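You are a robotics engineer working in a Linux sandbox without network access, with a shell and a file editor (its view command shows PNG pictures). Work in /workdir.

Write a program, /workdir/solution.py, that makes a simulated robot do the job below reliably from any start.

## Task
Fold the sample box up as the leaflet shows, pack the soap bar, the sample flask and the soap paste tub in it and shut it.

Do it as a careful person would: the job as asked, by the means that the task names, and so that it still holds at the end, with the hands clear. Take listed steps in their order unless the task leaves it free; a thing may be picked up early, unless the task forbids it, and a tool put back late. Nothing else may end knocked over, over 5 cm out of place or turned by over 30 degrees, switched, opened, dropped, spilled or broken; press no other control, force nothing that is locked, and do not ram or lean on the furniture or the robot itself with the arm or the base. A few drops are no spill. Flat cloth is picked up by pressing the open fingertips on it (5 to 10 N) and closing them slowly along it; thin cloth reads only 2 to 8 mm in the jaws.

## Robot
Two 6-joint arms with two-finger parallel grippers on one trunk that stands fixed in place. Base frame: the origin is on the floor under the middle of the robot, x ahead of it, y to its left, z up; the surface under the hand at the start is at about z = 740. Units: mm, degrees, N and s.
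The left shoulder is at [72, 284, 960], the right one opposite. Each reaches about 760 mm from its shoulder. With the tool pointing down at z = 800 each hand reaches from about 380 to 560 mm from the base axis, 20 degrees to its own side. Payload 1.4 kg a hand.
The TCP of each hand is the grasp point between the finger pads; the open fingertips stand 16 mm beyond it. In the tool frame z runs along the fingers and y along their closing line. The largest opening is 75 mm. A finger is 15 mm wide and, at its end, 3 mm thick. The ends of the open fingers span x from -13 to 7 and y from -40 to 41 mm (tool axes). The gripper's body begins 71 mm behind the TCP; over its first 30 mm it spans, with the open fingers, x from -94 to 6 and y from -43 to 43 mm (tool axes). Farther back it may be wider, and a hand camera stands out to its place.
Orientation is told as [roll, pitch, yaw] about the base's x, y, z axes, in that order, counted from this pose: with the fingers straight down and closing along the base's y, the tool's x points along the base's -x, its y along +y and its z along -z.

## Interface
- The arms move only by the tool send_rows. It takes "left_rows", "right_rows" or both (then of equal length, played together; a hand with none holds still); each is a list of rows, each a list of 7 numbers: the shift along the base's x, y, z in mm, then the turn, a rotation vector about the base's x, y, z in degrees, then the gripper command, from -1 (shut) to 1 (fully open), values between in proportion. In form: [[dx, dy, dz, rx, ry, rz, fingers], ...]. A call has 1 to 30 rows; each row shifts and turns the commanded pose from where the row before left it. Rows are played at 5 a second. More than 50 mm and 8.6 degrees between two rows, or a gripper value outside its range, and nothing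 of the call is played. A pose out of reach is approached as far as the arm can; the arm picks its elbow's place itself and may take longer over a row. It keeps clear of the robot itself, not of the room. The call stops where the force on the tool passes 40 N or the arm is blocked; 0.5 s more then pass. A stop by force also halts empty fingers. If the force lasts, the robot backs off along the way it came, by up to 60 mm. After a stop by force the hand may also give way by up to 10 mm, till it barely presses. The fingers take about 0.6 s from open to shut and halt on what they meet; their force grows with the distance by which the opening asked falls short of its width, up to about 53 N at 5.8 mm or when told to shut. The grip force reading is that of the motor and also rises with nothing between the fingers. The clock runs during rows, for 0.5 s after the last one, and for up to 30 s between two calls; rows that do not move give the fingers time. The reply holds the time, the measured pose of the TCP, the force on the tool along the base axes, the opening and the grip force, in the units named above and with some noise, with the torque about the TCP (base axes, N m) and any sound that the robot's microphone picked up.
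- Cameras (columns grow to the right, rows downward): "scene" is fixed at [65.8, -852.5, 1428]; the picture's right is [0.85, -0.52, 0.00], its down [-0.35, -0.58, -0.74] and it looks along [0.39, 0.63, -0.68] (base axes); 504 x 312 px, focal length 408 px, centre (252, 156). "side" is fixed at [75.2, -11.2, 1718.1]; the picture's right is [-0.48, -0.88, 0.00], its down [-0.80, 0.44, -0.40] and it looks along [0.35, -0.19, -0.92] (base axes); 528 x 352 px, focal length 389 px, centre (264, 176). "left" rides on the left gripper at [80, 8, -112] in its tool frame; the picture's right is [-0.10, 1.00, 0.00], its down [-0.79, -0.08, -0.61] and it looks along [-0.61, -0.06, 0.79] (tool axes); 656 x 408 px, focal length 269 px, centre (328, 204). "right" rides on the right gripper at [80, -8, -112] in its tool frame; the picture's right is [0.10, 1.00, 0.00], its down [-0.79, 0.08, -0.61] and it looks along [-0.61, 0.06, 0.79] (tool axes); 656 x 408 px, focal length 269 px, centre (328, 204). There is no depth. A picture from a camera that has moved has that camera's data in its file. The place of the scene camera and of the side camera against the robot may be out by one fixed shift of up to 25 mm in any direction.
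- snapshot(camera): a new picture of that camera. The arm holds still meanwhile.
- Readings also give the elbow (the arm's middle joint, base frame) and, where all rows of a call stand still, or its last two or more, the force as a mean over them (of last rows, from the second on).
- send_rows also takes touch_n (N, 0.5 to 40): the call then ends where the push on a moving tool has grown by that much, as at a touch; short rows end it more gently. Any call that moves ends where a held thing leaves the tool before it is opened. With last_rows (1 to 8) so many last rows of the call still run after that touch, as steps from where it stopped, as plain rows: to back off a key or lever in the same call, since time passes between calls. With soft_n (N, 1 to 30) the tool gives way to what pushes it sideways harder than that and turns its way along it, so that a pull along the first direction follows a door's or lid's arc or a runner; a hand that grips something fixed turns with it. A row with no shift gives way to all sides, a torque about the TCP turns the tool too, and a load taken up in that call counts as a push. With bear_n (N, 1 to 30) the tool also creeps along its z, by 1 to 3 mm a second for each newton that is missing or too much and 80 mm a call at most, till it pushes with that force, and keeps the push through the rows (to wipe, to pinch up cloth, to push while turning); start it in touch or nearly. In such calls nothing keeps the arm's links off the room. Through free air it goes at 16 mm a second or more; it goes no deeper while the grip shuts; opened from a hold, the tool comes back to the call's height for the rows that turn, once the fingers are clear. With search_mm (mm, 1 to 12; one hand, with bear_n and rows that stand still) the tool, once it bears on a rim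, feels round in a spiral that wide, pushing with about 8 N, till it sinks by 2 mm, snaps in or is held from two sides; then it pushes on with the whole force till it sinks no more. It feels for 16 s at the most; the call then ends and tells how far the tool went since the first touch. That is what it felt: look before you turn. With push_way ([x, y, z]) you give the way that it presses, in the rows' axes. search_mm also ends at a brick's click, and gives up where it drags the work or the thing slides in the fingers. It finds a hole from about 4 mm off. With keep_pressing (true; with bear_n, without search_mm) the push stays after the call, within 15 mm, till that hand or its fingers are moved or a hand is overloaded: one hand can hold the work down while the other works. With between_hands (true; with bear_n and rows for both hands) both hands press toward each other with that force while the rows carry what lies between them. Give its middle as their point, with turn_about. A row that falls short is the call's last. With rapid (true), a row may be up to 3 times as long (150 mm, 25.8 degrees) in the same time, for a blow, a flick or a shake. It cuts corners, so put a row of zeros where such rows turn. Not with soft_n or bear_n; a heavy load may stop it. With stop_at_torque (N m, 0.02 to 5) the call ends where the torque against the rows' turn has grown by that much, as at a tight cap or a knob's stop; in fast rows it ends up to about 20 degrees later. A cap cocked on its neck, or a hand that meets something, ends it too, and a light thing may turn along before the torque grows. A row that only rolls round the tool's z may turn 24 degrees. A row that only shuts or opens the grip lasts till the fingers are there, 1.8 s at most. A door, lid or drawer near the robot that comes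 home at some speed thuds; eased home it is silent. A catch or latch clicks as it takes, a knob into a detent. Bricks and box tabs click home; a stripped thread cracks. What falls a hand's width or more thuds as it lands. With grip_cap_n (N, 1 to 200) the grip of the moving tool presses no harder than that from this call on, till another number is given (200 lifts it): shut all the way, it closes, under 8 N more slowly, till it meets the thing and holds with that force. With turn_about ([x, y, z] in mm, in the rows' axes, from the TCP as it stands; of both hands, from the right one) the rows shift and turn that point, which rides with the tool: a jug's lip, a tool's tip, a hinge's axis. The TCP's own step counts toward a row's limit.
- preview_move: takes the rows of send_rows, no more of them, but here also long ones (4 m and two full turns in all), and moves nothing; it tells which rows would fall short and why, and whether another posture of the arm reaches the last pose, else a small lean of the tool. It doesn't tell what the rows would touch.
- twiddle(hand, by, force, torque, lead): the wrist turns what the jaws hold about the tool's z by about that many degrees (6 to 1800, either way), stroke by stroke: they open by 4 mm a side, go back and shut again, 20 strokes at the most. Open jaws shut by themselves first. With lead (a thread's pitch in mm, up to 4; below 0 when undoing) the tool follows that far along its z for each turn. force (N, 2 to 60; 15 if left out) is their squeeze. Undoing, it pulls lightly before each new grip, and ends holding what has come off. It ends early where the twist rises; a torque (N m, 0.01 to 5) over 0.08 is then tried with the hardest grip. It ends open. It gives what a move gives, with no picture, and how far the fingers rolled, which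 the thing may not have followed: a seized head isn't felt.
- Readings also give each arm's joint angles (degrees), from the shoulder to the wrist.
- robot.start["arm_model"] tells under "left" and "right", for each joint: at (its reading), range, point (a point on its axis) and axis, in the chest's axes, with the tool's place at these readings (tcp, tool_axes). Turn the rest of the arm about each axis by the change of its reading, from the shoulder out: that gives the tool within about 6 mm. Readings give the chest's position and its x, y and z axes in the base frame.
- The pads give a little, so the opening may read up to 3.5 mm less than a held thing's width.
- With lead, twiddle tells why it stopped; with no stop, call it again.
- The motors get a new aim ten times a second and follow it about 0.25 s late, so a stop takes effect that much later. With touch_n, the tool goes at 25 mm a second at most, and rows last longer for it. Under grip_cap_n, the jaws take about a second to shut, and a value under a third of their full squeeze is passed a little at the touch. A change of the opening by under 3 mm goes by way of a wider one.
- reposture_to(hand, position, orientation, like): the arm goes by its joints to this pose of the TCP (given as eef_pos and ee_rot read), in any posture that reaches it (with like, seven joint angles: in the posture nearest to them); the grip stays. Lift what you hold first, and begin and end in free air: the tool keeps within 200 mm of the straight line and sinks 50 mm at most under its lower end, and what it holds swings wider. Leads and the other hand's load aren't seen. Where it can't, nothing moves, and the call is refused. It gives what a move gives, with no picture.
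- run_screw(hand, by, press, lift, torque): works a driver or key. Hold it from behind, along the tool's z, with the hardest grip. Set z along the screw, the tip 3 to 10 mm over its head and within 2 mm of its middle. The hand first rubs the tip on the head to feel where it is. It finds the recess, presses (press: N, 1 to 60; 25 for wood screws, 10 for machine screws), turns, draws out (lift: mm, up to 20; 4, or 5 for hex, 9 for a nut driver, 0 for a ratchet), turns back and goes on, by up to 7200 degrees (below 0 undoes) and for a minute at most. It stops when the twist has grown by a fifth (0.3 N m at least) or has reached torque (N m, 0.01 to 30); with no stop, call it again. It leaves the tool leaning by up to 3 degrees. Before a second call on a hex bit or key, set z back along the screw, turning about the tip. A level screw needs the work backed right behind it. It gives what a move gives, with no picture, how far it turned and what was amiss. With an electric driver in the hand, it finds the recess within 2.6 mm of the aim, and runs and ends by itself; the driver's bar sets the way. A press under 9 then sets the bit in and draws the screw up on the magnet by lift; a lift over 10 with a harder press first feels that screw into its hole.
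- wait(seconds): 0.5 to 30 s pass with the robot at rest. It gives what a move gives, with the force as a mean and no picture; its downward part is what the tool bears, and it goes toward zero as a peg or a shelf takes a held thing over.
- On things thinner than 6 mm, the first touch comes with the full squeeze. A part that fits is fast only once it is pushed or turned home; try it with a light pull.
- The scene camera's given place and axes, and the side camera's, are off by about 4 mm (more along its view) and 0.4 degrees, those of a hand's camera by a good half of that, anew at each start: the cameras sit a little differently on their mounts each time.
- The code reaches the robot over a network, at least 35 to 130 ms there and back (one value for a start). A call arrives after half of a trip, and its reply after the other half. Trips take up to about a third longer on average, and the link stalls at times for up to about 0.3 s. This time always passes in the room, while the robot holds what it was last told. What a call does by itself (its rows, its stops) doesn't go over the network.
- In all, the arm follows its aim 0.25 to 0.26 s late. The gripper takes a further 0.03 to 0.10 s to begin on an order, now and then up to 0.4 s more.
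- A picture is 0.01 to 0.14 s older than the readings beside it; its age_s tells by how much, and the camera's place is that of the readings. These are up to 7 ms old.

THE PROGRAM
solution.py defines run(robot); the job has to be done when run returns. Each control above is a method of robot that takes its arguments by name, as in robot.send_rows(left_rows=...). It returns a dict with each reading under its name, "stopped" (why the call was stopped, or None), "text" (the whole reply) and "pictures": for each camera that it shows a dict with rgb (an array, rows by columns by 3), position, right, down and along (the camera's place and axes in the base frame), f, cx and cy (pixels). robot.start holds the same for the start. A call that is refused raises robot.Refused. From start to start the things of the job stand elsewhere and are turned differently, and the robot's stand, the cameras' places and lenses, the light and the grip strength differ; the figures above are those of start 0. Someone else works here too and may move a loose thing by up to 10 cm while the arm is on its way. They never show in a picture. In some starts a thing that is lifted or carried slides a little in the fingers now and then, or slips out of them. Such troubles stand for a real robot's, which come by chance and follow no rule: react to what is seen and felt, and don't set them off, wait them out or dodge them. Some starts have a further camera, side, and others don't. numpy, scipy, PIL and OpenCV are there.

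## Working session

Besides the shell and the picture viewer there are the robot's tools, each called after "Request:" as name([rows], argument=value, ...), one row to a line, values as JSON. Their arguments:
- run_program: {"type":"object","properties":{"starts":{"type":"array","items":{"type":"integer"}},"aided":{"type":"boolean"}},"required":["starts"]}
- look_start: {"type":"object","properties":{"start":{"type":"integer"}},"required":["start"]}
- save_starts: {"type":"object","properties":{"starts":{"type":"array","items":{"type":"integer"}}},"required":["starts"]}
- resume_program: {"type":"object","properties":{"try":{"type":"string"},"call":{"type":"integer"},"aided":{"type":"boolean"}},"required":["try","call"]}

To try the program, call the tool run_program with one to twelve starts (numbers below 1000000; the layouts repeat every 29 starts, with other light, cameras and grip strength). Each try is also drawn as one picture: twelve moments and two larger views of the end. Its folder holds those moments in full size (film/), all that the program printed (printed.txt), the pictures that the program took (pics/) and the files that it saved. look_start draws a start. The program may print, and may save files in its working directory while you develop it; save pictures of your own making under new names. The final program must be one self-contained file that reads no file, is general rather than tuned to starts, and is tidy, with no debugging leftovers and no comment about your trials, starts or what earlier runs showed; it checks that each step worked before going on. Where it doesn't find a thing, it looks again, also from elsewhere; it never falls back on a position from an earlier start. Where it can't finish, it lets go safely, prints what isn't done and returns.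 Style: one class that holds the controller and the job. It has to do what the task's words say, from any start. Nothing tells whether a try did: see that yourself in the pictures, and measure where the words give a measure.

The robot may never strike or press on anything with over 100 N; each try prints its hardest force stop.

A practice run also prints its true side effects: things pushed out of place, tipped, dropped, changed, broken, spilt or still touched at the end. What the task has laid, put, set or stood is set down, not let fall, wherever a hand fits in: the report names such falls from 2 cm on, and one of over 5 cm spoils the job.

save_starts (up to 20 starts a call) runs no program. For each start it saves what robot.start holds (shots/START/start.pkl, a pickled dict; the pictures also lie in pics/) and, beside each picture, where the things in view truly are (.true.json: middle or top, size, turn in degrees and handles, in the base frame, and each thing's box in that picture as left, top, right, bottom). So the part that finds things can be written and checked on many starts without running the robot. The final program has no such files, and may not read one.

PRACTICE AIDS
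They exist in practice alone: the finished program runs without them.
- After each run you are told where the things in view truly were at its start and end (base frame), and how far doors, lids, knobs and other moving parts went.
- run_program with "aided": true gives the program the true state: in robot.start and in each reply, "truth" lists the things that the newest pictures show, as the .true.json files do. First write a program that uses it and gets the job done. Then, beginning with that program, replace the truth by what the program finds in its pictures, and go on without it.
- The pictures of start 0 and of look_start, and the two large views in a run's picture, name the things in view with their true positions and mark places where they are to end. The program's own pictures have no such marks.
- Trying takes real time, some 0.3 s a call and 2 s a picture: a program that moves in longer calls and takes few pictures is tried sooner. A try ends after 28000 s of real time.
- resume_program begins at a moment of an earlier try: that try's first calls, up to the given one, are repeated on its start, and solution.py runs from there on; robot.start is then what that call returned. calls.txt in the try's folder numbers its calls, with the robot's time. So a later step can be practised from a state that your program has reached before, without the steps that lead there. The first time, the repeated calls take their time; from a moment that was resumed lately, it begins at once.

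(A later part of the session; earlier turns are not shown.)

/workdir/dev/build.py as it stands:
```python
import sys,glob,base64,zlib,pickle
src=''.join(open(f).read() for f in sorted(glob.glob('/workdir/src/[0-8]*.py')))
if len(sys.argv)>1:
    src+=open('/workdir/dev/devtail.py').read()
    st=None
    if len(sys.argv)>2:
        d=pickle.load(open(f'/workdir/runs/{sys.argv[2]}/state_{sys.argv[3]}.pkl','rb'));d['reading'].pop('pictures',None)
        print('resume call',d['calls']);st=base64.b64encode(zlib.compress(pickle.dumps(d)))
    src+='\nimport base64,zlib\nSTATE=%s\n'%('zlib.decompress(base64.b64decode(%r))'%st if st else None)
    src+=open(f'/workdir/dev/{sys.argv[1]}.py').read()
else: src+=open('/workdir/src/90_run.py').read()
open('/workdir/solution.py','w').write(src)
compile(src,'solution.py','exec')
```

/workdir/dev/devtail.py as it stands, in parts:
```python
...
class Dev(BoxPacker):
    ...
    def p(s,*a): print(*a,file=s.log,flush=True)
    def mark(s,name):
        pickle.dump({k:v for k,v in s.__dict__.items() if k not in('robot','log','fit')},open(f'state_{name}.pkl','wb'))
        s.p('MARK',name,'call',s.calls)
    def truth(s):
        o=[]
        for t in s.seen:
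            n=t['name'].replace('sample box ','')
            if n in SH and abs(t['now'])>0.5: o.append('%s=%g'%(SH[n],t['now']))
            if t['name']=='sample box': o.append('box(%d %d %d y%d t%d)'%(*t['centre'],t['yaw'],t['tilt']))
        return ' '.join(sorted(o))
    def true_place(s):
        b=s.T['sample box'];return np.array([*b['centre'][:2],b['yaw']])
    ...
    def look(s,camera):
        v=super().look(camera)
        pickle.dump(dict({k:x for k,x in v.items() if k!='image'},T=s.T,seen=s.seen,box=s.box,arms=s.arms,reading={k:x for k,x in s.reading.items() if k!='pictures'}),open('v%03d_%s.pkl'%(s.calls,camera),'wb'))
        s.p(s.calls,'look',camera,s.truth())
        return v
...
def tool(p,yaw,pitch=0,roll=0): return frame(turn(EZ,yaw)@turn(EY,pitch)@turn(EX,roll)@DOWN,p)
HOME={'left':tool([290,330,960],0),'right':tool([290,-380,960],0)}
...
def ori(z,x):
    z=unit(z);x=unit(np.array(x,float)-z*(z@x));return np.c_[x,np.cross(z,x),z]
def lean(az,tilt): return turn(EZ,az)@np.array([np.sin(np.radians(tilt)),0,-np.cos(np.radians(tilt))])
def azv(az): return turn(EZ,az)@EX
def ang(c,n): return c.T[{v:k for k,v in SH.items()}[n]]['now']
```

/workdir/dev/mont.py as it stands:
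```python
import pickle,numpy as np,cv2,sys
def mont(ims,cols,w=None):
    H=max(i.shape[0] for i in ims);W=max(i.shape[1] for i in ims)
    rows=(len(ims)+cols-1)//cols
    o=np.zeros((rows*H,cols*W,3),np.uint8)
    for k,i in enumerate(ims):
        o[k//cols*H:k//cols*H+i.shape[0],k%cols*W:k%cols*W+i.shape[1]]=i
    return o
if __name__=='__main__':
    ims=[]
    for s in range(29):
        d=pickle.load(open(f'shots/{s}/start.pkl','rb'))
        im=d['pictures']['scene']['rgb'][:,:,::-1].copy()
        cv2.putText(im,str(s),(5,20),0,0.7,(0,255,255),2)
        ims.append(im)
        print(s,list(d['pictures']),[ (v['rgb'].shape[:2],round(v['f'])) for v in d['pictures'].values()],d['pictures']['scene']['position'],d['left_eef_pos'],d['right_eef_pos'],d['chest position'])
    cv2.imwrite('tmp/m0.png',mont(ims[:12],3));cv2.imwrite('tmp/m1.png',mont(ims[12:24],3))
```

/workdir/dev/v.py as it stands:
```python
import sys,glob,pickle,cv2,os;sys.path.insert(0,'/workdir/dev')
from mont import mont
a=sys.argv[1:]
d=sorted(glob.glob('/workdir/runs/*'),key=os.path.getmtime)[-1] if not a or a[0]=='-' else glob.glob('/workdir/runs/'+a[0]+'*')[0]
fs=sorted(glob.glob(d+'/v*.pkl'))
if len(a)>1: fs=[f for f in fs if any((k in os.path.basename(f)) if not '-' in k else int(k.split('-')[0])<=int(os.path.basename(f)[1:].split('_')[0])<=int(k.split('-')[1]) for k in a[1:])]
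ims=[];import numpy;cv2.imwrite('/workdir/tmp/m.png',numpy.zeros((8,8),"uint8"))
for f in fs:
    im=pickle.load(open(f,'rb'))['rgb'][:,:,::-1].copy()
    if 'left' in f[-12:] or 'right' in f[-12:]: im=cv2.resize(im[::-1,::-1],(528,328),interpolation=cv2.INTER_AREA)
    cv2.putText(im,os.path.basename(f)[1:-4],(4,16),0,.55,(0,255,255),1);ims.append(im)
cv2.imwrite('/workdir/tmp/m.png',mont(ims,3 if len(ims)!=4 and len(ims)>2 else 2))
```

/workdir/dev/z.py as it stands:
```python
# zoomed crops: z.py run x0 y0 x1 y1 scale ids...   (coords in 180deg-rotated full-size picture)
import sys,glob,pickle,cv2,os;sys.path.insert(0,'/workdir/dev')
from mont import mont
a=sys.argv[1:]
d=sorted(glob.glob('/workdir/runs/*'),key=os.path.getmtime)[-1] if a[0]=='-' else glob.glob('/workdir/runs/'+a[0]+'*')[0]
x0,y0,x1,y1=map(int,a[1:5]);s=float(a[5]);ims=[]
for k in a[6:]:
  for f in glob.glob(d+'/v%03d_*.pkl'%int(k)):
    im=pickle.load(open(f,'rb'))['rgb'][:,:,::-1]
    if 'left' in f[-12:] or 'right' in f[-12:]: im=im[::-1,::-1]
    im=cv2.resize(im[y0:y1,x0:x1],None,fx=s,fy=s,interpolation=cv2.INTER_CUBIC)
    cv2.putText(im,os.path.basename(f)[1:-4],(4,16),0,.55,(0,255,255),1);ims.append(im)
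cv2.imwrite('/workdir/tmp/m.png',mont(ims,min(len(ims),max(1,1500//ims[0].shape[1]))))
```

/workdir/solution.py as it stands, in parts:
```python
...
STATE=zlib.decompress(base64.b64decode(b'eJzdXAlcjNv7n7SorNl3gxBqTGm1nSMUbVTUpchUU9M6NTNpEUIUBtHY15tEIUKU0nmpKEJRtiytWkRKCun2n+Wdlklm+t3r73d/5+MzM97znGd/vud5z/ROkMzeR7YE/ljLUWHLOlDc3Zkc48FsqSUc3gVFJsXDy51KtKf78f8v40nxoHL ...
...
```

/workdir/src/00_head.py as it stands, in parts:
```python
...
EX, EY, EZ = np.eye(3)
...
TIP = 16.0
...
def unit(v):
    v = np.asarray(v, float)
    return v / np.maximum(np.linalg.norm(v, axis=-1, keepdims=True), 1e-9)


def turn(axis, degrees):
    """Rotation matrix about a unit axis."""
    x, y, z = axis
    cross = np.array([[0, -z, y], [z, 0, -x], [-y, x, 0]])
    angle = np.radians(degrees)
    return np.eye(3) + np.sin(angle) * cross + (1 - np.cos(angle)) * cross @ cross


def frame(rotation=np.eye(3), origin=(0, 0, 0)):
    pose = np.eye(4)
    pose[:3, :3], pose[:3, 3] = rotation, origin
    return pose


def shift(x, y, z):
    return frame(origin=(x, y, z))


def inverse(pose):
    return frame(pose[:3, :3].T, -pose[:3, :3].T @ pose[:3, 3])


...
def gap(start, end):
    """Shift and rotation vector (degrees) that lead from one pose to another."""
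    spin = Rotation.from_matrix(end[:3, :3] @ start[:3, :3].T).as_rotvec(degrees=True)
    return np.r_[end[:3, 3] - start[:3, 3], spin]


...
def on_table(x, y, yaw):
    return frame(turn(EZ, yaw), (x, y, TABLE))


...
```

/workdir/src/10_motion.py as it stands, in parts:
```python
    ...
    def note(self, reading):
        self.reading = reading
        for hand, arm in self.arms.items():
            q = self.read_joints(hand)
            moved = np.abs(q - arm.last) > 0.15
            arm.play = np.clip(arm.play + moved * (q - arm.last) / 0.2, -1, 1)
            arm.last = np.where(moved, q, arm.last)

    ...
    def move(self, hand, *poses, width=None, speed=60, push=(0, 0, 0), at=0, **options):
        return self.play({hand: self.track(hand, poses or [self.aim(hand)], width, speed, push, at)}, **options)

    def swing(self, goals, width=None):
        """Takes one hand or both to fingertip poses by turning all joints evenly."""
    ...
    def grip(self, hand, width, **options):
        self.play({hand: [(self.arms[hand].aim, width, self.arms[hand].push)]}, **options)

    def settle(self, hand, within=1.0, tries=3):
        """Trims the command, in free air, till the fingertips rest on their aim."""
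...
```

```bash
cd /workdir && dev/l | cut -c1-150; python3 dev/v.py - 24-999
```

```text
/workdir/runs/021_start7
24 46.7 L aim[-115    0   39] e[-1.6  2.  -0.6] F[3 7 1] w64  box(360 25 741 y54 t0)
25 48.5 L aim[-115    0    8] e[-2.4  1.7  0.3] F[1 0 2] w64  box(360 25 741 y54 t0)
26 49.5 L aim[-115    0    8] e[ 0.8  2.2 -1.9] F[2 6 1] w64  box(360 25 741 y54 t0)
27 50.5 L aim[-115    0    8] e[-0.6  0.5 -1.8] F[ 0  0 -1] w64  box(360 25 741 y54 t0)
28 51.5 L aim[-115    0    8] e[ 0.4  0.8 -1.3] F[-1  0 -1] w64  box(360 25 741 y54 t0)
29 52.5 L aim[-115    0    1] e[ 0.4 -1.6  2.5] F[0 4 2] w64  box(360 25 742 y54 t0)
30 53.9 L aim[-115    0    1] e[-0.2 -1.2 -1.5] F[ 2  3 16] w64  Ls=-2.3 box(360 25 743 y54 t0)
31 look left Ls=-2.3 box(360 25 743 y54 t0)
32 59.6 L aim[-115    0    1] e[-6.  -3.6 -2.1] F[ 0  1 15] w7  box(361 26 741 y54 t0)
33 look left box(361 26 741 y54 t0)
34 61.9 L aim[-86   0   3] e[-30.7  -3.   -3.8] F[-7 -2 10] w0  box(361 26 741 y54 t0)
35 62.9 L aim[-86   0   3] e[-29.   -2.8  -4.1] F[-7 -4 10] w0  box(362 27 741 y54 t0)
36 63.9 L aim[-86   0   3] e[-25.2  -3.1  -4.3] F[-6 -1  9] w0  box(364 31 741 y55 t0)
37 64.8 L aim[-86   0   3] e[-21.4  -2.7  -4.4] F[-6 -3 10] w0  box(366 34 741 y55 t0)
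38 66.0 L aim[-86   0   4] e[-19.   -2.7  -5. ] F[-6 -4 10] w0  box(367 36 741 y55 t0)
39 67.2 L aim[-86   0   4] e[-9.3 -2.6 -5.8] F[-3 -1  6] w0  box(370 43 742 y56 t0)
40 68.6 L aim[-86   0   5] e[-8.5 -2.5 -6.5] F[-3  0 14] w0  box(370 44 741 y56 t0)
41 70.0 L aim[-86   0   5] e[-8.4 -2.4 -7.7] F[-4  0 12] w0  box(371 44 741 y56 t0)
42 look left box(371 44 741 y56 t0)
43 71.5 L aim[-86   0   5] e[-25.9  -1.2  19.8] F[-4  3  7] w70  Lbe=0.6 box(372 47 741 y56 t0)
44 73.1 L aim[-116    0   52] e[-3.7 -0.2 -3.3] F[ 0  0 -3] w70  Lbe=0.6 box(373 49 741 y56 t0)
45 74.7 L aim[-115    0   39] e[ 1.3 -0.9  1.6] F[3 6 1] w64  Lbe=0.6 box(373 49 741 y56 t0)
46 76.5 L aim[-115    0    8] e[ 1.2 -1.9  0.7] F[1 0 2] w64  Lbe=0.6 box(373 49 741 y56 t0)
47 77.5 L aim[-115    0    8] e[ 1.8 -1.8 -0.8] F[1 1 1] w64  Lbe=0.6 box(373 49 741 y56 t0)
48 78.5 L aim[-115    0    8] e[ 0.6  4.2 -2.5] F[-1 -7 -1] w64  Lbe=0.6 box(373 49 742 y56 t0)
49 79.5 L aim[-115    0    8] e[-0.4  2.9 -1.3] F[ 1  2 -2] w64  box(373 49 742 y56 t0)
50 80.5 L aim[-115    0    1] e[-3.  -2.   3.2] F[0 1 2] w64  box(373 49 742 y56 t0)
51 82.0 L aim[-115    0    1] e[-3.4 -1.8 -4.1] F[-1  2 20] w64  box(373 49 741 y56 t0)
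52 look left box(373 49 741 y56 t0)
53 87.7 L aim[-115    0    1] e[-2.7 -1.9 -4. ] F[-1  3 21] w63  box(373 49 741 y56 t0)
54 look left box(373 49 741 y56 t0)
55 88.6 L aim[-114    0    3] e[-3.5 -1.5 -4.9] F[-3 -3 16] w62  Ls=2.1 box(373 49 741 y56 t0)
56 89.6 L aim[-114    0    4] e[-3.  -1.2 -5. ] F[-3 -4 16] w62  Ls=5.9 box(373 49 741 y56 t0)
57 90.6 L aim[-114    0    6] e[-2.6 -0.9 -5.1] F[-3 -3 16] w62  Ls=9.9 box(373 49 741 y56 t0)
58 91.7 L aim[-114    0    8] e[-1.5 -0.6 -5.1] F[-2 -3 16] w59  box(373 49 741 y56 t0)
59 92.7 L aim[-113    0   11] e[ 3.8 -0.8 -7.2] F[-2 -4 16] w46  box(373 48 741 y56 t0)
60 93.9 L aim[-112    0   15] e[  9.5  -0.3 -11.9] F[ 0 -2 11] w26  box(372 46 741 y56 t0)
61 95.3 L aim[-110    0   18] e[ 13.8  -0.4 -19.6] F[ 1 -1 13] w0  box(369 41 741 y55 t0)
62 96.8 L aim[-107    0   23] e[ 12.4   0.1 -25.5] F[ 0 -1 14] w0  box(369 41 741 y55 t0)
63 look left box(369 41 741 y55 t0)
64 98.5 L aim[-107    0   23] e[-8.9  0.6  1.5] F[-2  3  3] w69  box(369 42 741 y55 t0)
65 99.9 L aim[-116    0   52] e[-5.9  0.6 -2.1] F[ 0  0 -2] w70  box(369 44 741 y55 t0)
66 101.5 L aim[-115    0   39] e[-4.1  1.1  2.6] F[3 6 0] w64  box(369 44 741 y55 t0)
67 103.3 L aim[-115    0    8] e[-3.2  0.7  1. ] F[0 0 1] w64  box(369 44 741 y55 t0)
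68 104.4 L aim[-115    0    8] e[-3.4 -3.8 -0.6] F[1 6 1] w64  box(369 44 741 y55 t0)
69 105.4 L aim[-115    0    8] e[ 0.2  2.2 -1. ] F[-3 -4 -2] w64  box(369 44 741 y55 t0)
70 106.4 L aim[-115    0    8] e[ 0.9  2.7 -2.6] F[-2 -5  0] w64  box(369 45 742 y55 t0)
71 107.4 L aim[-115    0    1] e[0.4 3.1 2. ] F[-1  0  3] w64  box(369 45 742 y55 t0)
72 108.6 L aim[-115    0    1] e[-0.2  3.4 -0.6] F[ 2  3 14] w63  box(369 45 741 y55 t0)
73 look left box(369 45 741 y55 t0)
74 113.8 L aim[-115    0    1] e[-5.9  0.7 -1.6] F[-1 -1 15] w0  Lbe=0.6 box(371 47 741 y56 t0)
75 look left Lbe=0.6 box(371 47 741 y56 t0)
76 116.1 L aim[-83   0   3] e[-26.7   0.7  -3. ] F[-6 -4  9] w0  Lbe=0.6 box(376 54 741 y56 t0)
77 117.1 L aim[-83   0   3] e[-21.8   0.7  -3.3] F[-5 -5  9] w0  Lbe=0.6 box(378 58 741 y56 t0)
78 118.3 L aim[-83   0   3] e[-20.3   1.   -3.2] F[-5 -3  8] w0  Lbe=0.6 box(379 60 741 y56 t0)
79 119.3 L aim[-83   0   3] e[-16.4   0.4  -3.4] F[-5 -4  8] w0  Lbe=0.6 box(380 62 741 y57 t0)
80 120.3 L aim[-83   0   3] e[-12.4   0.2  -3.7] F[-4 -4  7] w0  Lbe=0.6 box(382 65 741 y57 t0)
81 121.5 L aim[-83   0   3] e[-7.8  0.9 -4.8] F[-4  0  8] w0  Lbe=0.6 box(383 69 741 y58 t0)
82 122.9 L aim[-83   0   3] e[-7.4  0.5 -4.5] F[-4  0 11] w0  Lbe=0.6 box(383 69 741 y58 t0)
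83 124.3 L aim[-83   0   3] e[-6.7  1.2 -5.4] F[-4  4 11] w0  Lbe=0.6 box(383 69 741 y58 t0)
84 look left Lbe=0.6 box(383 69 741 y58 t0)
85 125.5 L aim[-83   0   3] e[-21.8  -0.7  20.9] F[-2  4  6] w69  Lbe=0.7 box(384 70 741 y58 t0)
86 127.1 L aim[-116    0   52] e[-3.2  0.5 -1.5] F[ 0  0 -2] w70  Lbe=0.7 box(384 73 741 y58 t0)
MARK a call 86
```

```bash
cd /workdir && python3 dev/z.py - 220 170 440 280 3 31 33 52 54 73 75
```

```text
(no output)
```

View /workdir/tmp/m.png

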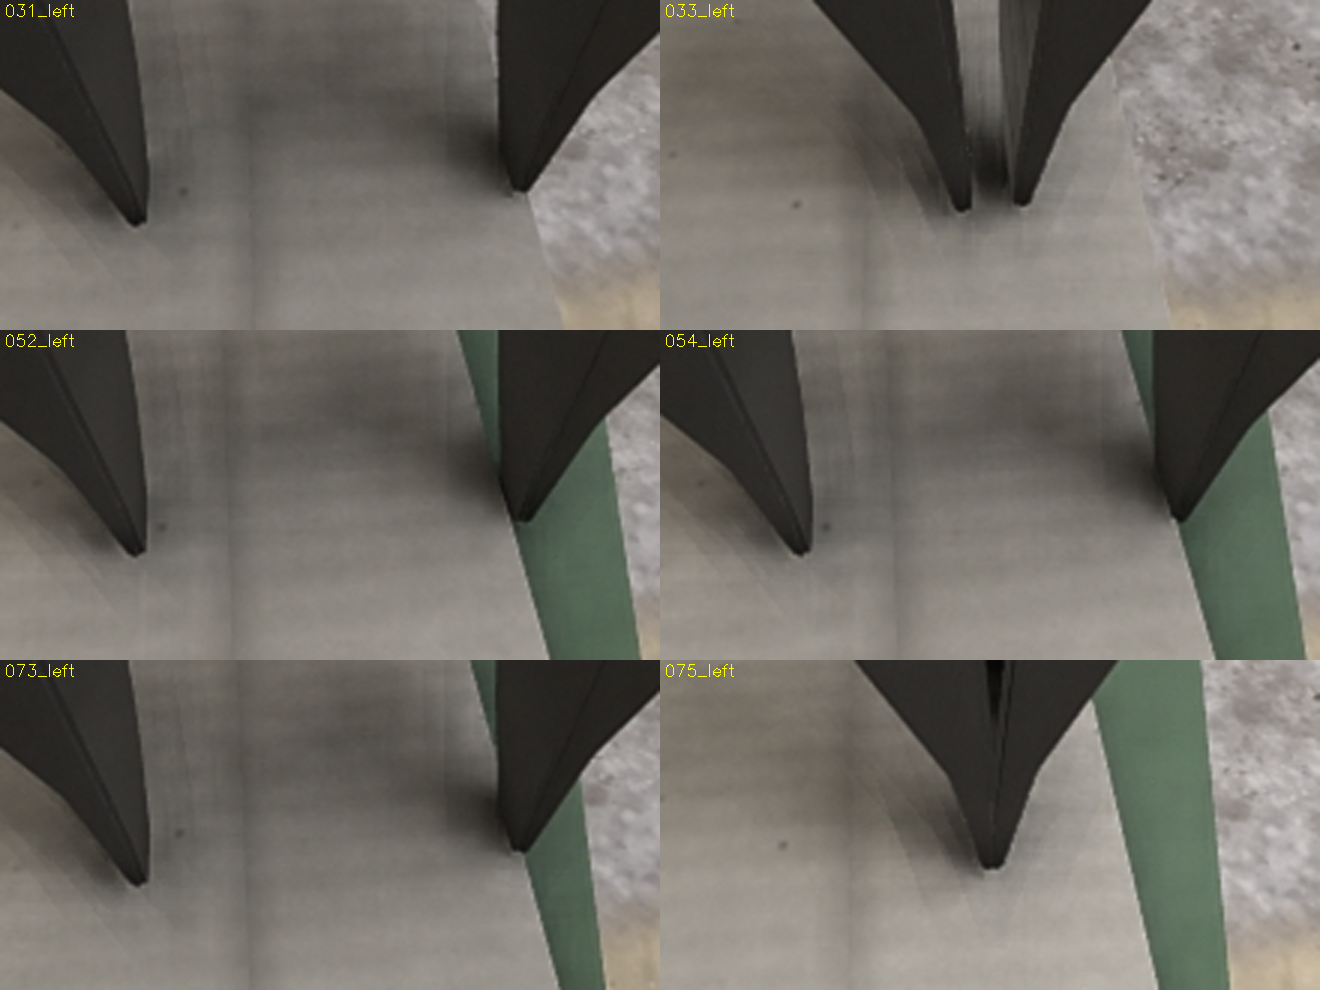

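```bash
cd /workdir && cat >> dev/devtail.py <<'EOF'
def retruth(c):
    if not hasattr(c,'off'): c.off=c.box@inverse(on_table(*c.true_place()))
    c.box=c.off@on_table(*c.true_place())
EOF
cat > dev/e9.py <<'EOF'
def run(robot):
    c=Dev(robot,STATE)
    h='left'
    def Q(u,z,tilt,w,f,V=0):
        "f=-1: point is on the pad of the outer finger, +1: inner finger"
        R=ori(lean(0,m*tilt),azv(90));s=np.sign(R[0,1])*m
        return c.box@frame(R,(m*u,V,z))@shift(0,-f*s*w/2,0)
    for m,trials in ((-1,((30,22,20),(30,30,20),(30,18,40))),(1,((25,18,20),(30,26,40)))):
      s=np.sign(ori(lean(0,0),azv(90))[0,1])*m
      for P,cap,sp in trials:
        retruth(c);c.p('---',m,P,cap,sp)
        w=60;U=-86
        c.swing({h:Q(U,40,3,w,1)},w)
        c.move(h,Q(U,9,3,w,1),speed=30);c.settle(h,2.5)
        c.move(h,Q(U,1,3,w,1),speed=20)
        c.move(h,push=(0,0,-P),at=s*20)
        c.grip(h,0,grip_cap_n=cap)
        w=c.reading[h+'_width']
        c.look(h)
        if w>45:
          for t in (-10,-25,-45):
            c.move(h,Q(U,1,t,w,1),push=(0,0,-P),at=s*w/2,speed=sp)
            a=ang(c,'Ls' if m>0 else 'Rs')
            if a<3: break
        c.look(h)
        c.move(h,width=70,grip_cap_n=200)
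        c.move(h,Q(U,40,-20,70,1))
        if a>20: break
    c.mark('a')
EOF
python3 dev/build.py e9 020_start7 cal
```

```text
resume call 23
```

Request:
resume_program(try="020_start7", call=23, aided=true)

```text
start 7: the program ran to its end; ended at 91 s after 25 calls; force stops 0; side effects: none; picture: runs/022_start7/film.png
truly, at the start (base frame, mm): sample box middle [360.0, 25.0, 741.0], turned 54.0 degrees; soap bar middle [569.0, -195.0, 751.0], turned 43.0 degrees; sample box inside top [359.0, 26.0, 743.0], turned 54.0 degrees; sample flask middle [681.0, -124.0, 750.0], turned -165.0 degrees; soap paste tub middle [586.0, -77.0, 750.0], turned 100.0 degrees; sample box back wall middle [274.0, 87.0, 741.0], turned to -0.0 degrees (shut 90.0, open 0.0); sample box lid middle [192.0, 146.0, 741.0], turned to 0.0 degrees (shut 90.0, open 0.0); sample box left front ear middle [379.0, -132.0, 741.0], turned to -0.0 degrees (shut 90.0, open 0.0); sample box left back ear middle [206.0, -7.0, 741.0], turned to 0.0 degrees (shut 90.0, open 0.0); sample box right back ear middle [343.0, 181.0, 741.0], turned to 0.0 degrees (shut 90.0, open 0.0); sample box left lid wing middle [128.0, 63.0, 741.0], turned to 0.0 degrees (shut 90.0, open 0.0); sample box right lid wing middle [252.0, 234.0, 741.0], turned to 0.0 degrees (shut 90.0, open 0.0); sample box left side middle [292.0, -69.0, 741.0], turned to 0.0 degrees (shut 90.0, open 0.0); sample box right side middle [428.0, 119.0, 741.0], turned to 0.0 degrees (shut 90.0, open 0.0); sample box lid flap middle [114.0, 203.0, 741.0], turned to 0.0 degrees (shut 90.0, open 0.0); sample box front wall middle [446.0, -38.0, 741.0], turned to -0.0 degrees (shut 90.0, open 0.0)
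truly, at the end (base frame, mm): sample box middle [359.0, 30.0, 742.0], turned 54.0 degrees; soap bar middle [569.0, -195.0, 751.0], turned 43.0 degrees; sample box inside top [357.0, 31.0, 743.0], turned 54.0 degrees; sample flask middle [681.0, -124.0, 750.0], turned -165.0 degrees; soap paste tub middle [586.0, -77.0, 750.0], turned 100.0 degrees; sample box left side middle [291.0, -63.0, 750.0], turned to 19.2 degrees (shut 90.0, open 0.0); sample box left back ear middle [206.0, -1.0, 750.0], turned to 0.1 degrees (shut 90.0, open 0.0); sample box left front ear middle [378.0, -126.0, 750.0], turned to 0.0 degrees (shut 90.0, open 0.0); sample box front wall middle [445.0, -33.0, 742.0], turned to 0.3 degrees (shut 90.0, open 0.0); sample box back wall middle [273.0, 92.0, 742.0], turned to -0.0 degrees (shut 90.0, open 0.0); sample box wall top middle [467.0, -49.0, 742.0], turned to -0.0 degrees (shut 90.0, open 0.0); sample box inner wall middle [490.0, -65.0, 742.0], turned to -0.0 degrees (shut 90.0, open 0.0); sample box left lid wing middle [126.0, 67.0, 742.0], turned to 0.0 degrees (shut 90.0, open 0.0); sample box right side middle [426.0, 123.0, 750.0], turned to 19.3 degrees (shut 90.0, open 0.0); sample box lid middle [191.0, 151.0, 741.0], turned to 0.0 degrees (shut 90.0, open 0.0); sample box right back ear middle [340.0, 184.0, 750.0], turned to 0.4 degrees (shut 90.0, open 0.0)
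truly, parts that move: sample box back wall turns from 90 (shut) to 0 (open) degrees: -0 at the start, -0 to 0.3 on the way, -0 at the end; sample box lid turns from 90 (shut) to 0 (open) degrees: 0 at the start, -0.3 to 0 on the way, 0 at the end; sample box left front ear turns from 90 (shut) to 0 (open) degrees: -0 at the start, -0 to 0.1 on the way, 0 at the end; sample box left back ear turns from 90 (shut) to 0 (open) degrees: 0 at the start, 0 to 0.1 on the way, 0.1 at the end; sample box right back ear turns from 90 (shut) to 0 (open) degrees: 0 at the start, 0 to 0.4 on the way, 0.4 at the end; sample box left lid wing turns from 90 (shut) to 0 (open) degrees: 0 at the start, 0 to 0 on the way, 0 at the end; sample box right lid wing turns from 90 (shut) to 0 (open) degrees: 0 at the start, 0 to 0 on the way, 0 at the end; sample box left side turns from 90 (shut) to 0 (open) degrees: 0 at the start, 0 to 48.3 on the way, 19.2 at the end
```

```bash
cd /workdir && dev/l | cut -c1-150; python3 dev/v.py - 24-999
```

```text
/workdir/runs/022_start7
--- -1 30 22 20
24 45.5 L aim[116   0  38] e[-4.7 -1.4 -0.1] F[0 6 1] w60  box(360 25 741 y54 t0)
25 47.3 L aim[116   0   7] e[-4.4  0.4 -0.4] F[1 0 2] w60  box(360 25 741 y54 t0)
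26 48.3 L aim[116   0   7] e[ 0.6  1.8 -1.2] F[-1  3  0] w60  box(360 25 741 y54 t0)
27 49.5 L aim[116   0  -1] e[ 2.2 -1.4  0.2] F[ 0 -1  3] w60  box(360 25 741 y54 t0)
28 51.7 L aim[116   0  -1] e[ 4.3  0.6 -7.2] F[-4  0 30] w60  box(360 25 741 y54 t0)
29 57.3 L aim[116   0  -1] e[ 4.2  0.5 -7.4] F[-2 -1 30] w49  box(362 27 741 y54 t0)
30 look left box(362 27 741 y54 t0)
31 59.7 L aim[110   0   5] e[ 5.7 -1.5 -5.7] F[ 1 -1 24] w46  Rs=13.4 box(362 27 741 y54 t0)
32 61.5 L aim[108   0  11] e[ 2.9 -3.3 -6.5] F[ 2  2 29] w46  Rs=27.5 box(362 27 741 y54 t0)
33 64.2 L aim[103   0  18] e[ 1.9 -4.7 -7. ] F[ 2  2 31] w46  Rs=47 box(362 27 741 y54 t0)
34 look left Rs=47 box(362 27 741 y54 t0)
35 66.6 L aim[103   0  18] e[12.7 -2.8 10. ] F[ 0 -3  4] w70  Rs=19.3 box(362 27 741 y54 t0)
36 68.2 L aim[119   0  52] e[ 7.   5.2 -4.2] F[ 0 -1 -2] w70  Rs=19.3 box(356 26 742 y54 t0)
--- 1 25 18 20
37 70.4 L aim[-116    0   38] e[1.4 2.7 2.3] F[3 6 0] w60  Rs=19.3 box(356 26 742 y54 t0)
38 72.2 L aim[-116    0    7] e[-0.2  2.1 -0.4] F[1 0 0] w60  Rs=19.3 box(356 26 742 y54 t0)
39 73.2 L aim[-116    0   -1] e[-0.8  1.1  1.5] F[0 1 3] w60  Rs=19.3 box(356 26 741 y54 t0)
40 75.2 L aim[-116    0   -1] e[-0.5  2.8 -4.2] F[-1 -1 29] w60  Rs=19.3 box(356 26 741 y54 t0)
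41 80.8 L aim[-116    0   -1] e[ 0.5  2.9 -4.5] F[ 0 -1 28] w56  Rs=19.3 box(356 26 741 y54 t0)
42 look left Rs=19.3 box(356 26 741 y54 t0)
43 82.8 L aim[-114    0    6] e[-0.   3.7 -4.4] F[-2 -2 21] w56  Ls=15.7 Rs=19.3 box(356 26 741 y54 t0)
44 85.1 L aim[-111    0   13] e[-1.1  4.5 -6.6] F[-4 -1 20] w45  Ls=27.8 Rs=19.3 box(358 28 741 y54 t0)
45 87.3 L aim[-106    0   21] e[-0.8  5.2 -9.4] F[-1  1 26] w45  Ls=48.1 Rs=19.3 box(358 28 741 y54 t0)
46 look left Ls=48.3 Rs=19.3 box(358 28 741 y54 t0)
47 89.4 L aim[-106    0   21] e[-8.2  3.7  4.9] F[-2  5  4] w70  Ls=19.2 Rs=19.3 box(358 28 741 y54 t0)
48 91.0 L aim[-119    0   52] e[-1.  -0.7 -2.6] F[ 1  0 -1] w70  Ls=19.2 Rs=19.3 box(359 30 742 y54 t0)
MARK a call 48
```

```bash
cd /workdir
python3 dev/z.py - 200 130 460 290 2.5 30 34 42 46
```

```text
(no output)
```

View /workdir/tmp/m.png

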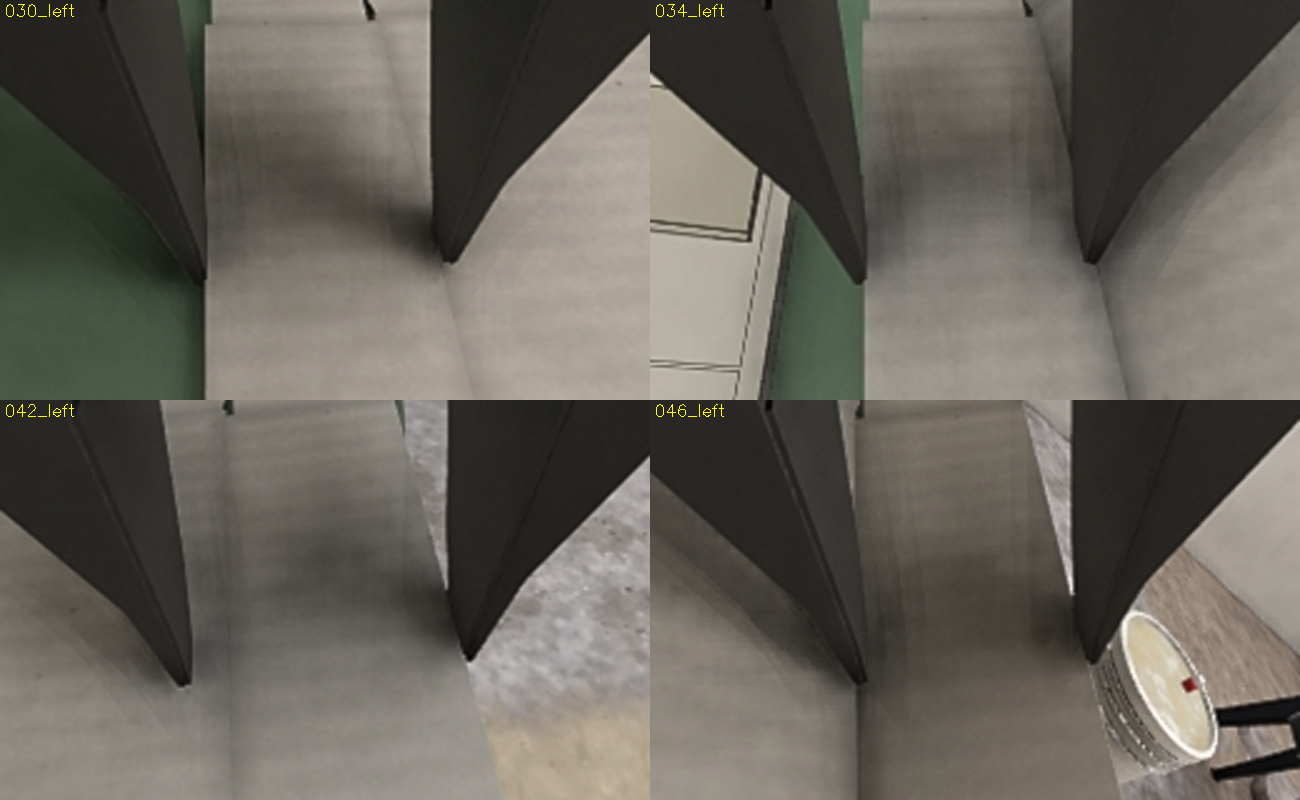

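```bash
cd /workdir && cat > dev/e10.py <<'EOF'
def run(robot):
    c=Dev(robot,STATE)
    h='left'
    def waits(*ts):
        for i in ts: c.note(c.robot.wait(seconds=i));c.p('  wait',i,c.truth())
    def Q(u,z,tilt,w=0,f=0,V=0):
        R=turn(EY,-m*tilt)@ori(lean(-90,15),azv(90));s=np.sign(R[0,1])*m
        return c.box@frame(R,(m*u,V,z))@shift(0,-f*s*w/2,0)
    def arc(a,r=30): return Q(-91.5-r*np.cos(np.radians(a)),1+r*np.sin(np.radians(a)),90-a)
    for m,hold in ((-1,0),(1,12)):
        retruth(c);c.p('---',m)
        w=30
        c.swing({h:Q(-150,50,40,w,-1)},w)
        c.move(h,Q(-146,5,40,w,-1),speed=40);c.settle(h,2.5)
        c.move(h,Q(-128,4,40,w,-1),speed=30)
        c.look(h)
        c.move(h,arc(50),width=0,speed=20)
        c.grip(h,0)
        c.look(h)
        for a in (70,90,120,140,150): c.move(h,*[arc(b) for b in (a-10,a)],push=(0,0,-4))
        c.look(h)
        if hold: waits(hold)
        c.move(h,*[arc(b) for b in (140,120,100,85)],push=(0,0,-1))
        c.move(h,width=20)
        c.move(h,arc(88,90))
    c.look('scene')
    c.mark('b')
EOF
python3 dev/build.py e10 022_start7 a
```

```text
resume call 48
```

Request:
resume_program(try="022_start7", call=48, aided=true)

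```text
start 7: the program ran to its end; ended at 141 s after 37 calls; force stops 0; side effects: none; picture: runs/023_start7/film.png
truly, at the start (base frame, mm): sample box middle [360.0, 25.0, 741.0], turned 54.0 degrees; soap bar middle [569.0, -195.0, 751.0], turned 43.0 degrees; sample box inside top [359.0, 26.0, 743.0], turned 54.0 degrees; sample flask middle [681.0, -124.0, 750.0], turned -165.0 degrees; soap paste tub middle [586.0, -77.0, 750.0], turned 100.0 degrees; sample box back wall middle [274.0, 87.0, 741.0], turned to -0.0 degrees (shut 90.0, open 0.0); sample box lid middle [192.0, 146.0, 741.0], turned to 0.0 degrees (shut 90.0, open 0.0); sample box left front ear middle [379.0, -132.0, 741.0], turned to -0.0 degrees (shut 90.0, open 0.0); sample box left back ear middle [206.0, -7.0, 741.0], turned to 0.0 degrees (shut 90.0, open 0.0); sample box right back ear middle [343.0, 181.0, 741.0], turned to 0.0 degrees (shut 90.0, open 0.0); sample box left lid wing middle [128.0, 63.0, 741.0], turned to 0.0 degrees (shut 90.0, open 0.0); sample box right lid wing middle [252.0, 234.0, 741.0], turned to 0.0 degrees (shut 90.0, open 0.0); sample box left side middle [292.0, -69.0, 741.0], turned to 0.0 degrees (shut 90.0, open 0.0); sample box right side middle [428.0, 119.0, 741.0], turned to 0.0 degrees (shut 90.0, open 0.0); sample box lid flap middle [114.0, 203.0, 741.0], turned to 0.0 degrees (shut 90.0, open 0.0); sample box front wall middle [446.0, -38.0, 741.0], turned to -0.0 degrees (shut 90.0, open 0.0)
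truly, at the end (base frame, mm): sample box middle [356.0, 44.0, 742.0], turned 52.0 degrees; soap bar middle [569.0, -195.0, 751.0], turned 43.0 degrees; sample box inside top [354.0, 45.0, 743.0], turned 52.0 degrees; sample flask middle [681.0, -124.0, 750.0], turned -165.0 degrees; soap paste tub middle [586.0, -77.0, 750.0], turned 100.0 degrees; sample box left side middle [285.0, -46.0, 750.0], turned to 19.1 degrees (shut 90.0, open 0.0); sample box left back ear middle [202.0, 19.0, 750.0], turned to 0.1 degrees (shut 90.0, open 0.0); sample box back wall middle [272.0, 110.0, 742.0], turned to -0.0 degrees (shut 90.0, open 0.0); sample box left front ear middle [370.0, -112.0, 750.0], turned to 0.0 degrees (shut 90.0, open 0.0); sample box front wall middle [440.0, -21.0, 742.0], turned to 0.0 degrees (shut 90.0, open 0.0); sample box right side middle [415.0, 121.0, 766.0], turned to 76.9 degrees (shut 90.0, open 0.0); sample box wall top middle [462.0, -38.0, 742.0], turned to -0.0 degrees (shut 90.0, open 0.0); sample box right back ear middle [332.0, 187.0, 765.0], turned to -2.6 degrees (shut 90.0, open 0.0); sample box left lid wing middle [124.0, 90.0, 742.0], turned to 0.0 degrees (shut 90.0, open 0.0); sample box lid middle [192.0, 172.0, 741.0], turned to 0.0 degrees (shut 90.0, open 0.0); sample box inner wall middle [483.0, -55.0, 742.0], turned to 0.0 degrees (shut 90.0, open 0.0)
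truly, parts that move: sample box back wall turns from 90 (shut) to 0 (open) degrees: -0 at the start, -0 to 0.3 on the way, -0 at the end; sample box lid turns from 90 (shut) to 0 (open) degrees: 0 at the start, -0.3 to 0 on the way, 0 at the end; sample box left front ear turns from 90 (shut) to 0 (open) degrees: -0 at the start, -0 to 0.1 on the way, 0 at the end; sample box left back ear turns from 90 (shut) to 0 (open) degrees: 0 at the start, 0 to 0.1 on the way, 0.1 at the end; sample box right back ear turns from 90 (shut) to 0 (open) degrees: 0 at the start, -11.8 to 0.4 on the way, -2.6 at the end; sample box left lid wing turns from 90 (shut) to 0 (open) degrees: 0 at the start, 0 to 0 on the way, 0 at the end; sample box right lid wing turns from 90 (shut) to 0 (open) degrees: 0 at the start, 0 to 0 on the way, 0 at the end; sample box left side turns from 90 (shut) to 0 (open) degrees: 0 at the start, 0 to 48.3 on the way, 19.1 at the end
```

```bash
cd /workdir && dev/l | cut -c1-150; python3 dev/v.py - 24-999
```

```text
/workdir/runs/023_start7
--- -1
49 93.4 L aim[139   0  60] e[-2.   4.5 -5.3] F[-2  3  1] w30  Ls=19.2 Rs=19.3 box(359 30 742 y54 t0)
50 95.2 L aim[135   0  15] e[  1.8 -13.4  17. ] F[-1  2  5] w30  the left forearm leant on something, up to 12 N Ls=19.2 Rs=19.3 box(359 30 742 y54 t0
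51 96.2 L aim[135   0  15] e[  2.4 -12.6  14.6] F[-3  1  6] w30  the left forearm leant on something, up to 14 N Ls=19.2 Rs=19.3 box(359 30 742 y54 t0
52 97.2 L aim[135   0  15] e[  1.2 -12.6  13.6] F[-5  3  7] w30  the left forearm leant on something, up to 17 N Ls=19.2 Rs=19.3 box(359 30 742 y54 t0
53 98.2 L aim[135   0  15] e[  2.  -12.2  13.5] F[-6  2  6] w30  the left forearm leant on something, up to 17 N Ls=19.2 Rs=19.3 box(359 30 742 y54 t0
54 99.6 L aim[117   0  14] e[4.3 2.  1.3] F[ 1 -1  1] w30  the left forearm leant on something, up to 17 N Ls=19.2 Rs=18.4 box(355 28 741 y54 t0)
55 look left Ls=19.2 Rs=18.4 box(355 28 741 y54 t0)
56 100.9 L aim[111   0  24] e[-5.4  4.5 -0.8] F[ 4 -5  2] w2  Ls=19.2 Rs=38.9 box(343 16 741 y54 t0)
57 101.7 L aim[111   0  24] e[-6.   4.8 -0.5] F[ 4 -4  3] w2  Ls=19.2 Rs=39.3 box(343 16 741 y54 t0)
58 look left Ls=19.2 Rs=39.3 box(343 16 741 y54 t0)
59 103.2 L aim[102   0  29] e[-6.4  5.6  2.3] F[ 4 -2 10] w3  Ls=19.2 Rs=55.6 box(343 17 741 y55 t0)
60 104.6 L aim[92  0 31] e[-8.5  5.7  6.8] F[ 1 -1 17] w3  Ls=19.2 Rs=73.2 box(343 17 741 y55 t0)
61 106.2 L aim[77  0 27] e[-2.9 -0.6  7.9] F[-5  2 18] w2  Ls=19.2 Rs=118.8 box(359 35 741 y52 t0)
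62 107.5 L aim[69  0 20] e[ 7.8 -2.2  4.9] F[-3  0 14] w2  Ls=19.1 Rbe=-3.9 Rfe=-3.9 Rs=139.7 box(370 48 741 y52 t0)
63 108.5 L aim[66  0 16] e[ 9.2 -2.6  6.8] F[-1  0 14] w3  Ls=19.1 Rbe=-11.1 Rfe=-11 Rs=143 box(370 48 741 y52 t0)
64 look left Ls=19.1 Rbe=-11.8 Rfe=-11.7 Rs=143.2 box(370 48 741 y52 t0)
65 111.4 L aim[94  0 31] e[28.6  9.5  7.6] F[ 1  7 19] w2  Ls=19.1 Rbe=-2.6 Rfe=-2.5 Rs=91 box(373 66 741 y55 t0)
66 112.7 L aim[94  0 31] e[ 11.1  24.6 -22.8] F[1 0 0] w20  Ls=19.1 Rbe=-2.6 Rfe=-2.5 Rs=80.5 box(363 56 741 y54 t0)
67 114.5 L aim[95  0 91] e[  8.6  20.5 -24.9] F[ 0  0 -2] w20  Ls=19.1 Rbe=-2.6 Rfe=-2.5 Rs=76.9 box(356 44 742 y52 t0)
--- 1
68 116.7 L aim[-100   11   40] e[0. 0. 0.] F[5 5 0] w30  left hand out of reach, approached as far as the arm can: row 8 (row 8: the arm would meet th
69 117.5 L aim[-99  11  41] e[0. 0. 0.] F[4 5 1] w30  left hand out of reach, approached as far as the arm can: row 1 (row 1: the arm would meet the r
70 118.3 L aim[-99  10  41] e[0. 0. 0.] F[4 4 1] w30  left hand out of reach, approached as far as the arm can: row 1 (row 1: the arm would meet the r
71 look left Ls=19.1 Rbe=-2.6 Rs=76.9 box(356 44 742 y52 t0)
72 119.7 L aim[-99  10  41] e[0. 0. 0.] F[3 4 1] w0  left hand out of reach, approached as far as the arm can: row 1 (row 1: the arm would meet the ro
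73 120.5 L aim[-99  10  41] e[0. 0. 0.] F[3 5 1] w0  left hand out of reach, approached as far as the arm can: row 1 (row 1: the arm would meet the ro
74 look left Ls=19.1 Rbe=-2.6 Rs=76.9 box(356 44 742 y52 t0)
75 121.4 L aim[-99  10  41] e[0. 0. 0.] F[4 5 1] w0  left hand out of reach, approached as far as the arm can: row 1 (row 1: the arm would meet the ro
76 122.2 L aim[-99  10  41] e[0. 0. 0.] F[4 4 0] w0  left hand out of reach, approached as far as the arm can: row 1 (row 1: the arm would meet the ro
77 123.0 L aim[-99  10  41] e[0. 0. 0.] F[3 4 1] w0  left hand out of reach, approached as far as the arm can: row 1 (row 1: the arm would meet the ro
78 123.8 L aim[-99  10  41] e[0. 0. 0.] F[4 5 1] w0  left hand out of reach, approached as far as the arm can: row 1 (row 1: the arm would meet the ro
79 124.6 L aim[-99  10  41] e[0. 0. 0.] F[3 4 2] w0  left hand out of reach, approached as far as the arm can: row 1 (row 1: the arm would meet the ro
80 look left Ls=19.1 Rbe=-2.6 Rs=76.9 box(356 44 742 y52 t0)
  wait 12 Ls=19.1 Rbe=-2.6 Rs=76.9 box(356 44 742 y52 t0)
82 138.0 L aim[-99   9  41] e[0. 0. 0.] F[3 4 1] w0  left hand out of reach, approached as far as the arm can: row 1 (row 1: the arm would meet the ro
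83 139.3 L aim[-99   9  41] e[0. 0. 0.] F[3 4 1] w20  left hand out of reach, approached as far as the arm can: row 1 (row 1: the arm would meet the r
84 141.3 L aim[-95   0  91] e[ 21.8  21.7 -27.6] F[-2 -4  0] w20  Ls=19.1 Rbe=-2.6 Rs=76.9 box(356 44 742 y52 t0)
85 look scene Ls=19.1 Rbe=-2.6 Rs=76.9 box(356 44 742 y52 t0)
MARK b call 85
```

```bash
cd /workdir && cat > dev/e11.py <<'EOF'
def run(robot):
    c=Dev(robot,STATE)
    def cam(h,pos,target):
        al=unit(np.array(target,float)-pos);right=unit(np.cross(EZ,al));return frame(np.c_[right,np.cross(al,right),al],pos)@inverse(c.arms[h].mount)
    c.swing({'left':cam('left',(400,30,1010),(400,-300,1000))})
    for yaw,w in ((0,75),(90,0),(90,75),(-90,0)):
        R=tool((0,0,0),yaw)[:3,:3]
        c.swing({'right':frame(R,np.array([400,-300,860])+44*R[:,0])},w);c.look('left')
    R=ori(EY,-EZ)
    c.swing({'right':frame(R,(400,-200,950))},0);c.look('left')
    c.swing({'right':frame(R,(400,-200,950))},75);c.look('left')
    c.swing({'right':HOME['right']},0);c.swing(HOME,0)
    h='left';rng=np.random.default_rng(0);out=[]
    cur=c.arms[h].sent
    for i in range(3):
        goal=tool((300,200,745),rng.uniform(-60,60),rng.uniform(-40,10),rng.uniform(-30,30))@shift(0,0,-TIP)
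        rows=[[*map(float,gap(cur,goal)),-1]]+[[-4,0,0,0,0,0,-1]]*29
        r=c.robot.preview_move(left_rows=rows);c.p({k:v for k,v in r.items() if k not in('truth','pictures')})
EOF
python3 dev/build.py e11 020_start7 cal
```

```text
resume call 23
```

Request:
resume_program(try="020_start7", call=23)

```text
start 7: the program crashed; ended at 59 s after 9 calls; force stops 0; side effects: none; picture: runs/024_start7/film.png
truly, at the start (base frame, mm): sample box middle [360.0, 25.0, 741.0], turned 54.0 degrees; soap bar middle [569.0, -195.0, 751.0], turned 43.0 degrees; sample box inside top [359.0, 26.0, 743.0], turned 54.0 degrees; sample flask middle [681.0, -124.0, 750.0], turned -165.0 degrees; soap paste tub middle [586.0, -77.0, 750.0], turned 100.0 degrees; sample box back wall middle [274.0, 87.0, 741.0], turned to -0.0 degrees (shut 90.0, open 0.0); sample box lid middle [192.0, 146.0, 741.0], turned to 0.0 degrees (shut 90.0, open 0.0); sample box left front ear middle [379.0, -132.0, 741.0], turned to -0.0 degrees (shut 90.0, open 0.0); sample box left back ear middle [206.0, -7.0, 741.0], turned to 0.0 degrees (shut 90.0, open 0.0); sample box right back ear middle [343.0, 181.0, 741.0], turned to 0.0 degrees (shut 90.0, open 0.0); sample box left lid wing middle [128.0, 63.0, 741.0], turned to 0.0 degrees (shut 90.0, open 0.0); sample box right lid wing middle [252.0, 234.0, 741.0], turned to 0.0 degrees (shut 90.0, open 0.0); sample box left side middle [292.0, -69.0, 741.0], turned to 0.0 degrees (shut 90.0, open 0.0); sample box right side middle [428.0, 119.0, 741.0], turned to 0.0 degrees (shut 90.0, open 0.0); sample box lid flap middle [114.0, 203.0, 741.0], turned to 0.0 degrees (shut 90.0, open 0.0); sample box front wall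 middle [446.0, -38.0, 741.0], turned to -0.0 degrees (shut 90.0, open 0.0)
truly, at the end (base frame, mm): sample box middle [360.0, 25.0, 741.0], turned 54.0 degrees; soap bar middle [569.0, -195.0, 751.0], turned 43.0 degrees; sample box inside top [359.0, 26.0, 743.0], turned 54.0 degrees; sample flask middle [681.0, -124.0, 750.0], turned -165.0 degrees; soap paste tub middle [586.0, -77.0, 750.0], turned 100.0 degrees; sample box left front ear middle [379.0, -132.0, 741.0], turned to -0.0 degrees (shut 90.0, open 0.0); sample box inner wall middle [491.0, -70.0, 741.0], turned to -0.0 degrees (shut 90.0, open 0.0); sample box wall top middle [469.0, -54.0, 741.0], turned to -0.0 degrees (shut 90.0, open 0.0); sample box left side middle [292.0, -69.0, 741.0], turned to 0.0 degrees (shut 90.0, open 0.0); sample box front wall middle [446.0, -38.0, 741.0], turned to -0.0 degrees (shut 90.0, open 0.0); sample box right front ear middle [515.0, 55.0, 741.0], turned to -0.0 degrees (shut 90.0, open 0.0); sample box left back ear middle [206.0, -7.0, 741.0], turned to 0.0 degrees (shut 90.0, open 0.0); sample box right side middle [428.0, 119.0, 741.0], turned to 0.0 degrees (shut 90.0, open 0.0); sample box back wall middle [274.0, 87.0, 741.0], turned to -0.0 degrees (shut 90.0, open 0.0); sample box right back ear middle [343.0, 181.0, 741.0], turned to 0.0 degrees (shut 90.0, open 0.0); sample box left lid wing middle [128.0, 63.0, 741.0], turned to 0.0 degrees (shut 90.0, open 0.0)
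truly, parts that move: sample box back wall turns from 90 (shut) to 0 (open) degrees: -0 at the start, -0 to -0 on the way, -0 at the end; sample box lid turns from 90 (shut) to 0 (open) degrees: 0 at the start, 0 to 0 on the way, 0 at the end; sample box left front ear turns from 90 (shut) to 0 (open) degrees: -0 at the start, -0 to -0 on the way, -0 at the end; sample box left back ear turns from 90 (shut) to 0 (open) degrees: 0 at the start, 0 to 0 on the way, 0 at the end; sample box right back ear turns from 90 (shut) to 0 (open) degrees: 0 at the start, 0 to 0 on the way, 0 at the end; sample box left lid wing turns from 90 (shut) to 0 (open) degrees: 0 at the start, 0 to 0 on the way, 0 at the end; sample box right lid wing turns from 90 (shut) to 0 (open) degrees: 0 at the start, 0 to 0 on the way, 0 at the end; sample box left side turns from 90 (shut) to 0 (open) degrees: 0 at the start, 0 to 0 on the way, 0 at the end
Traceback (most recent call last):
  File "solution.py", line 550, in run
    c.swing({'right':frame(R,(400,-200,950))},0);c.look('left')
    ~~~~~~~^^^^^^^^^^^^^^^^^^^^^^^^^^^^^^^^^^^^^
  File "solution.py", line 293, in swing
    self.play(tracks)
    ~~~~~~~~~^^^^^^^^
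  File "solution.py", line 498, in play
    assert m>-5
           ^^^^
AssertionError
```

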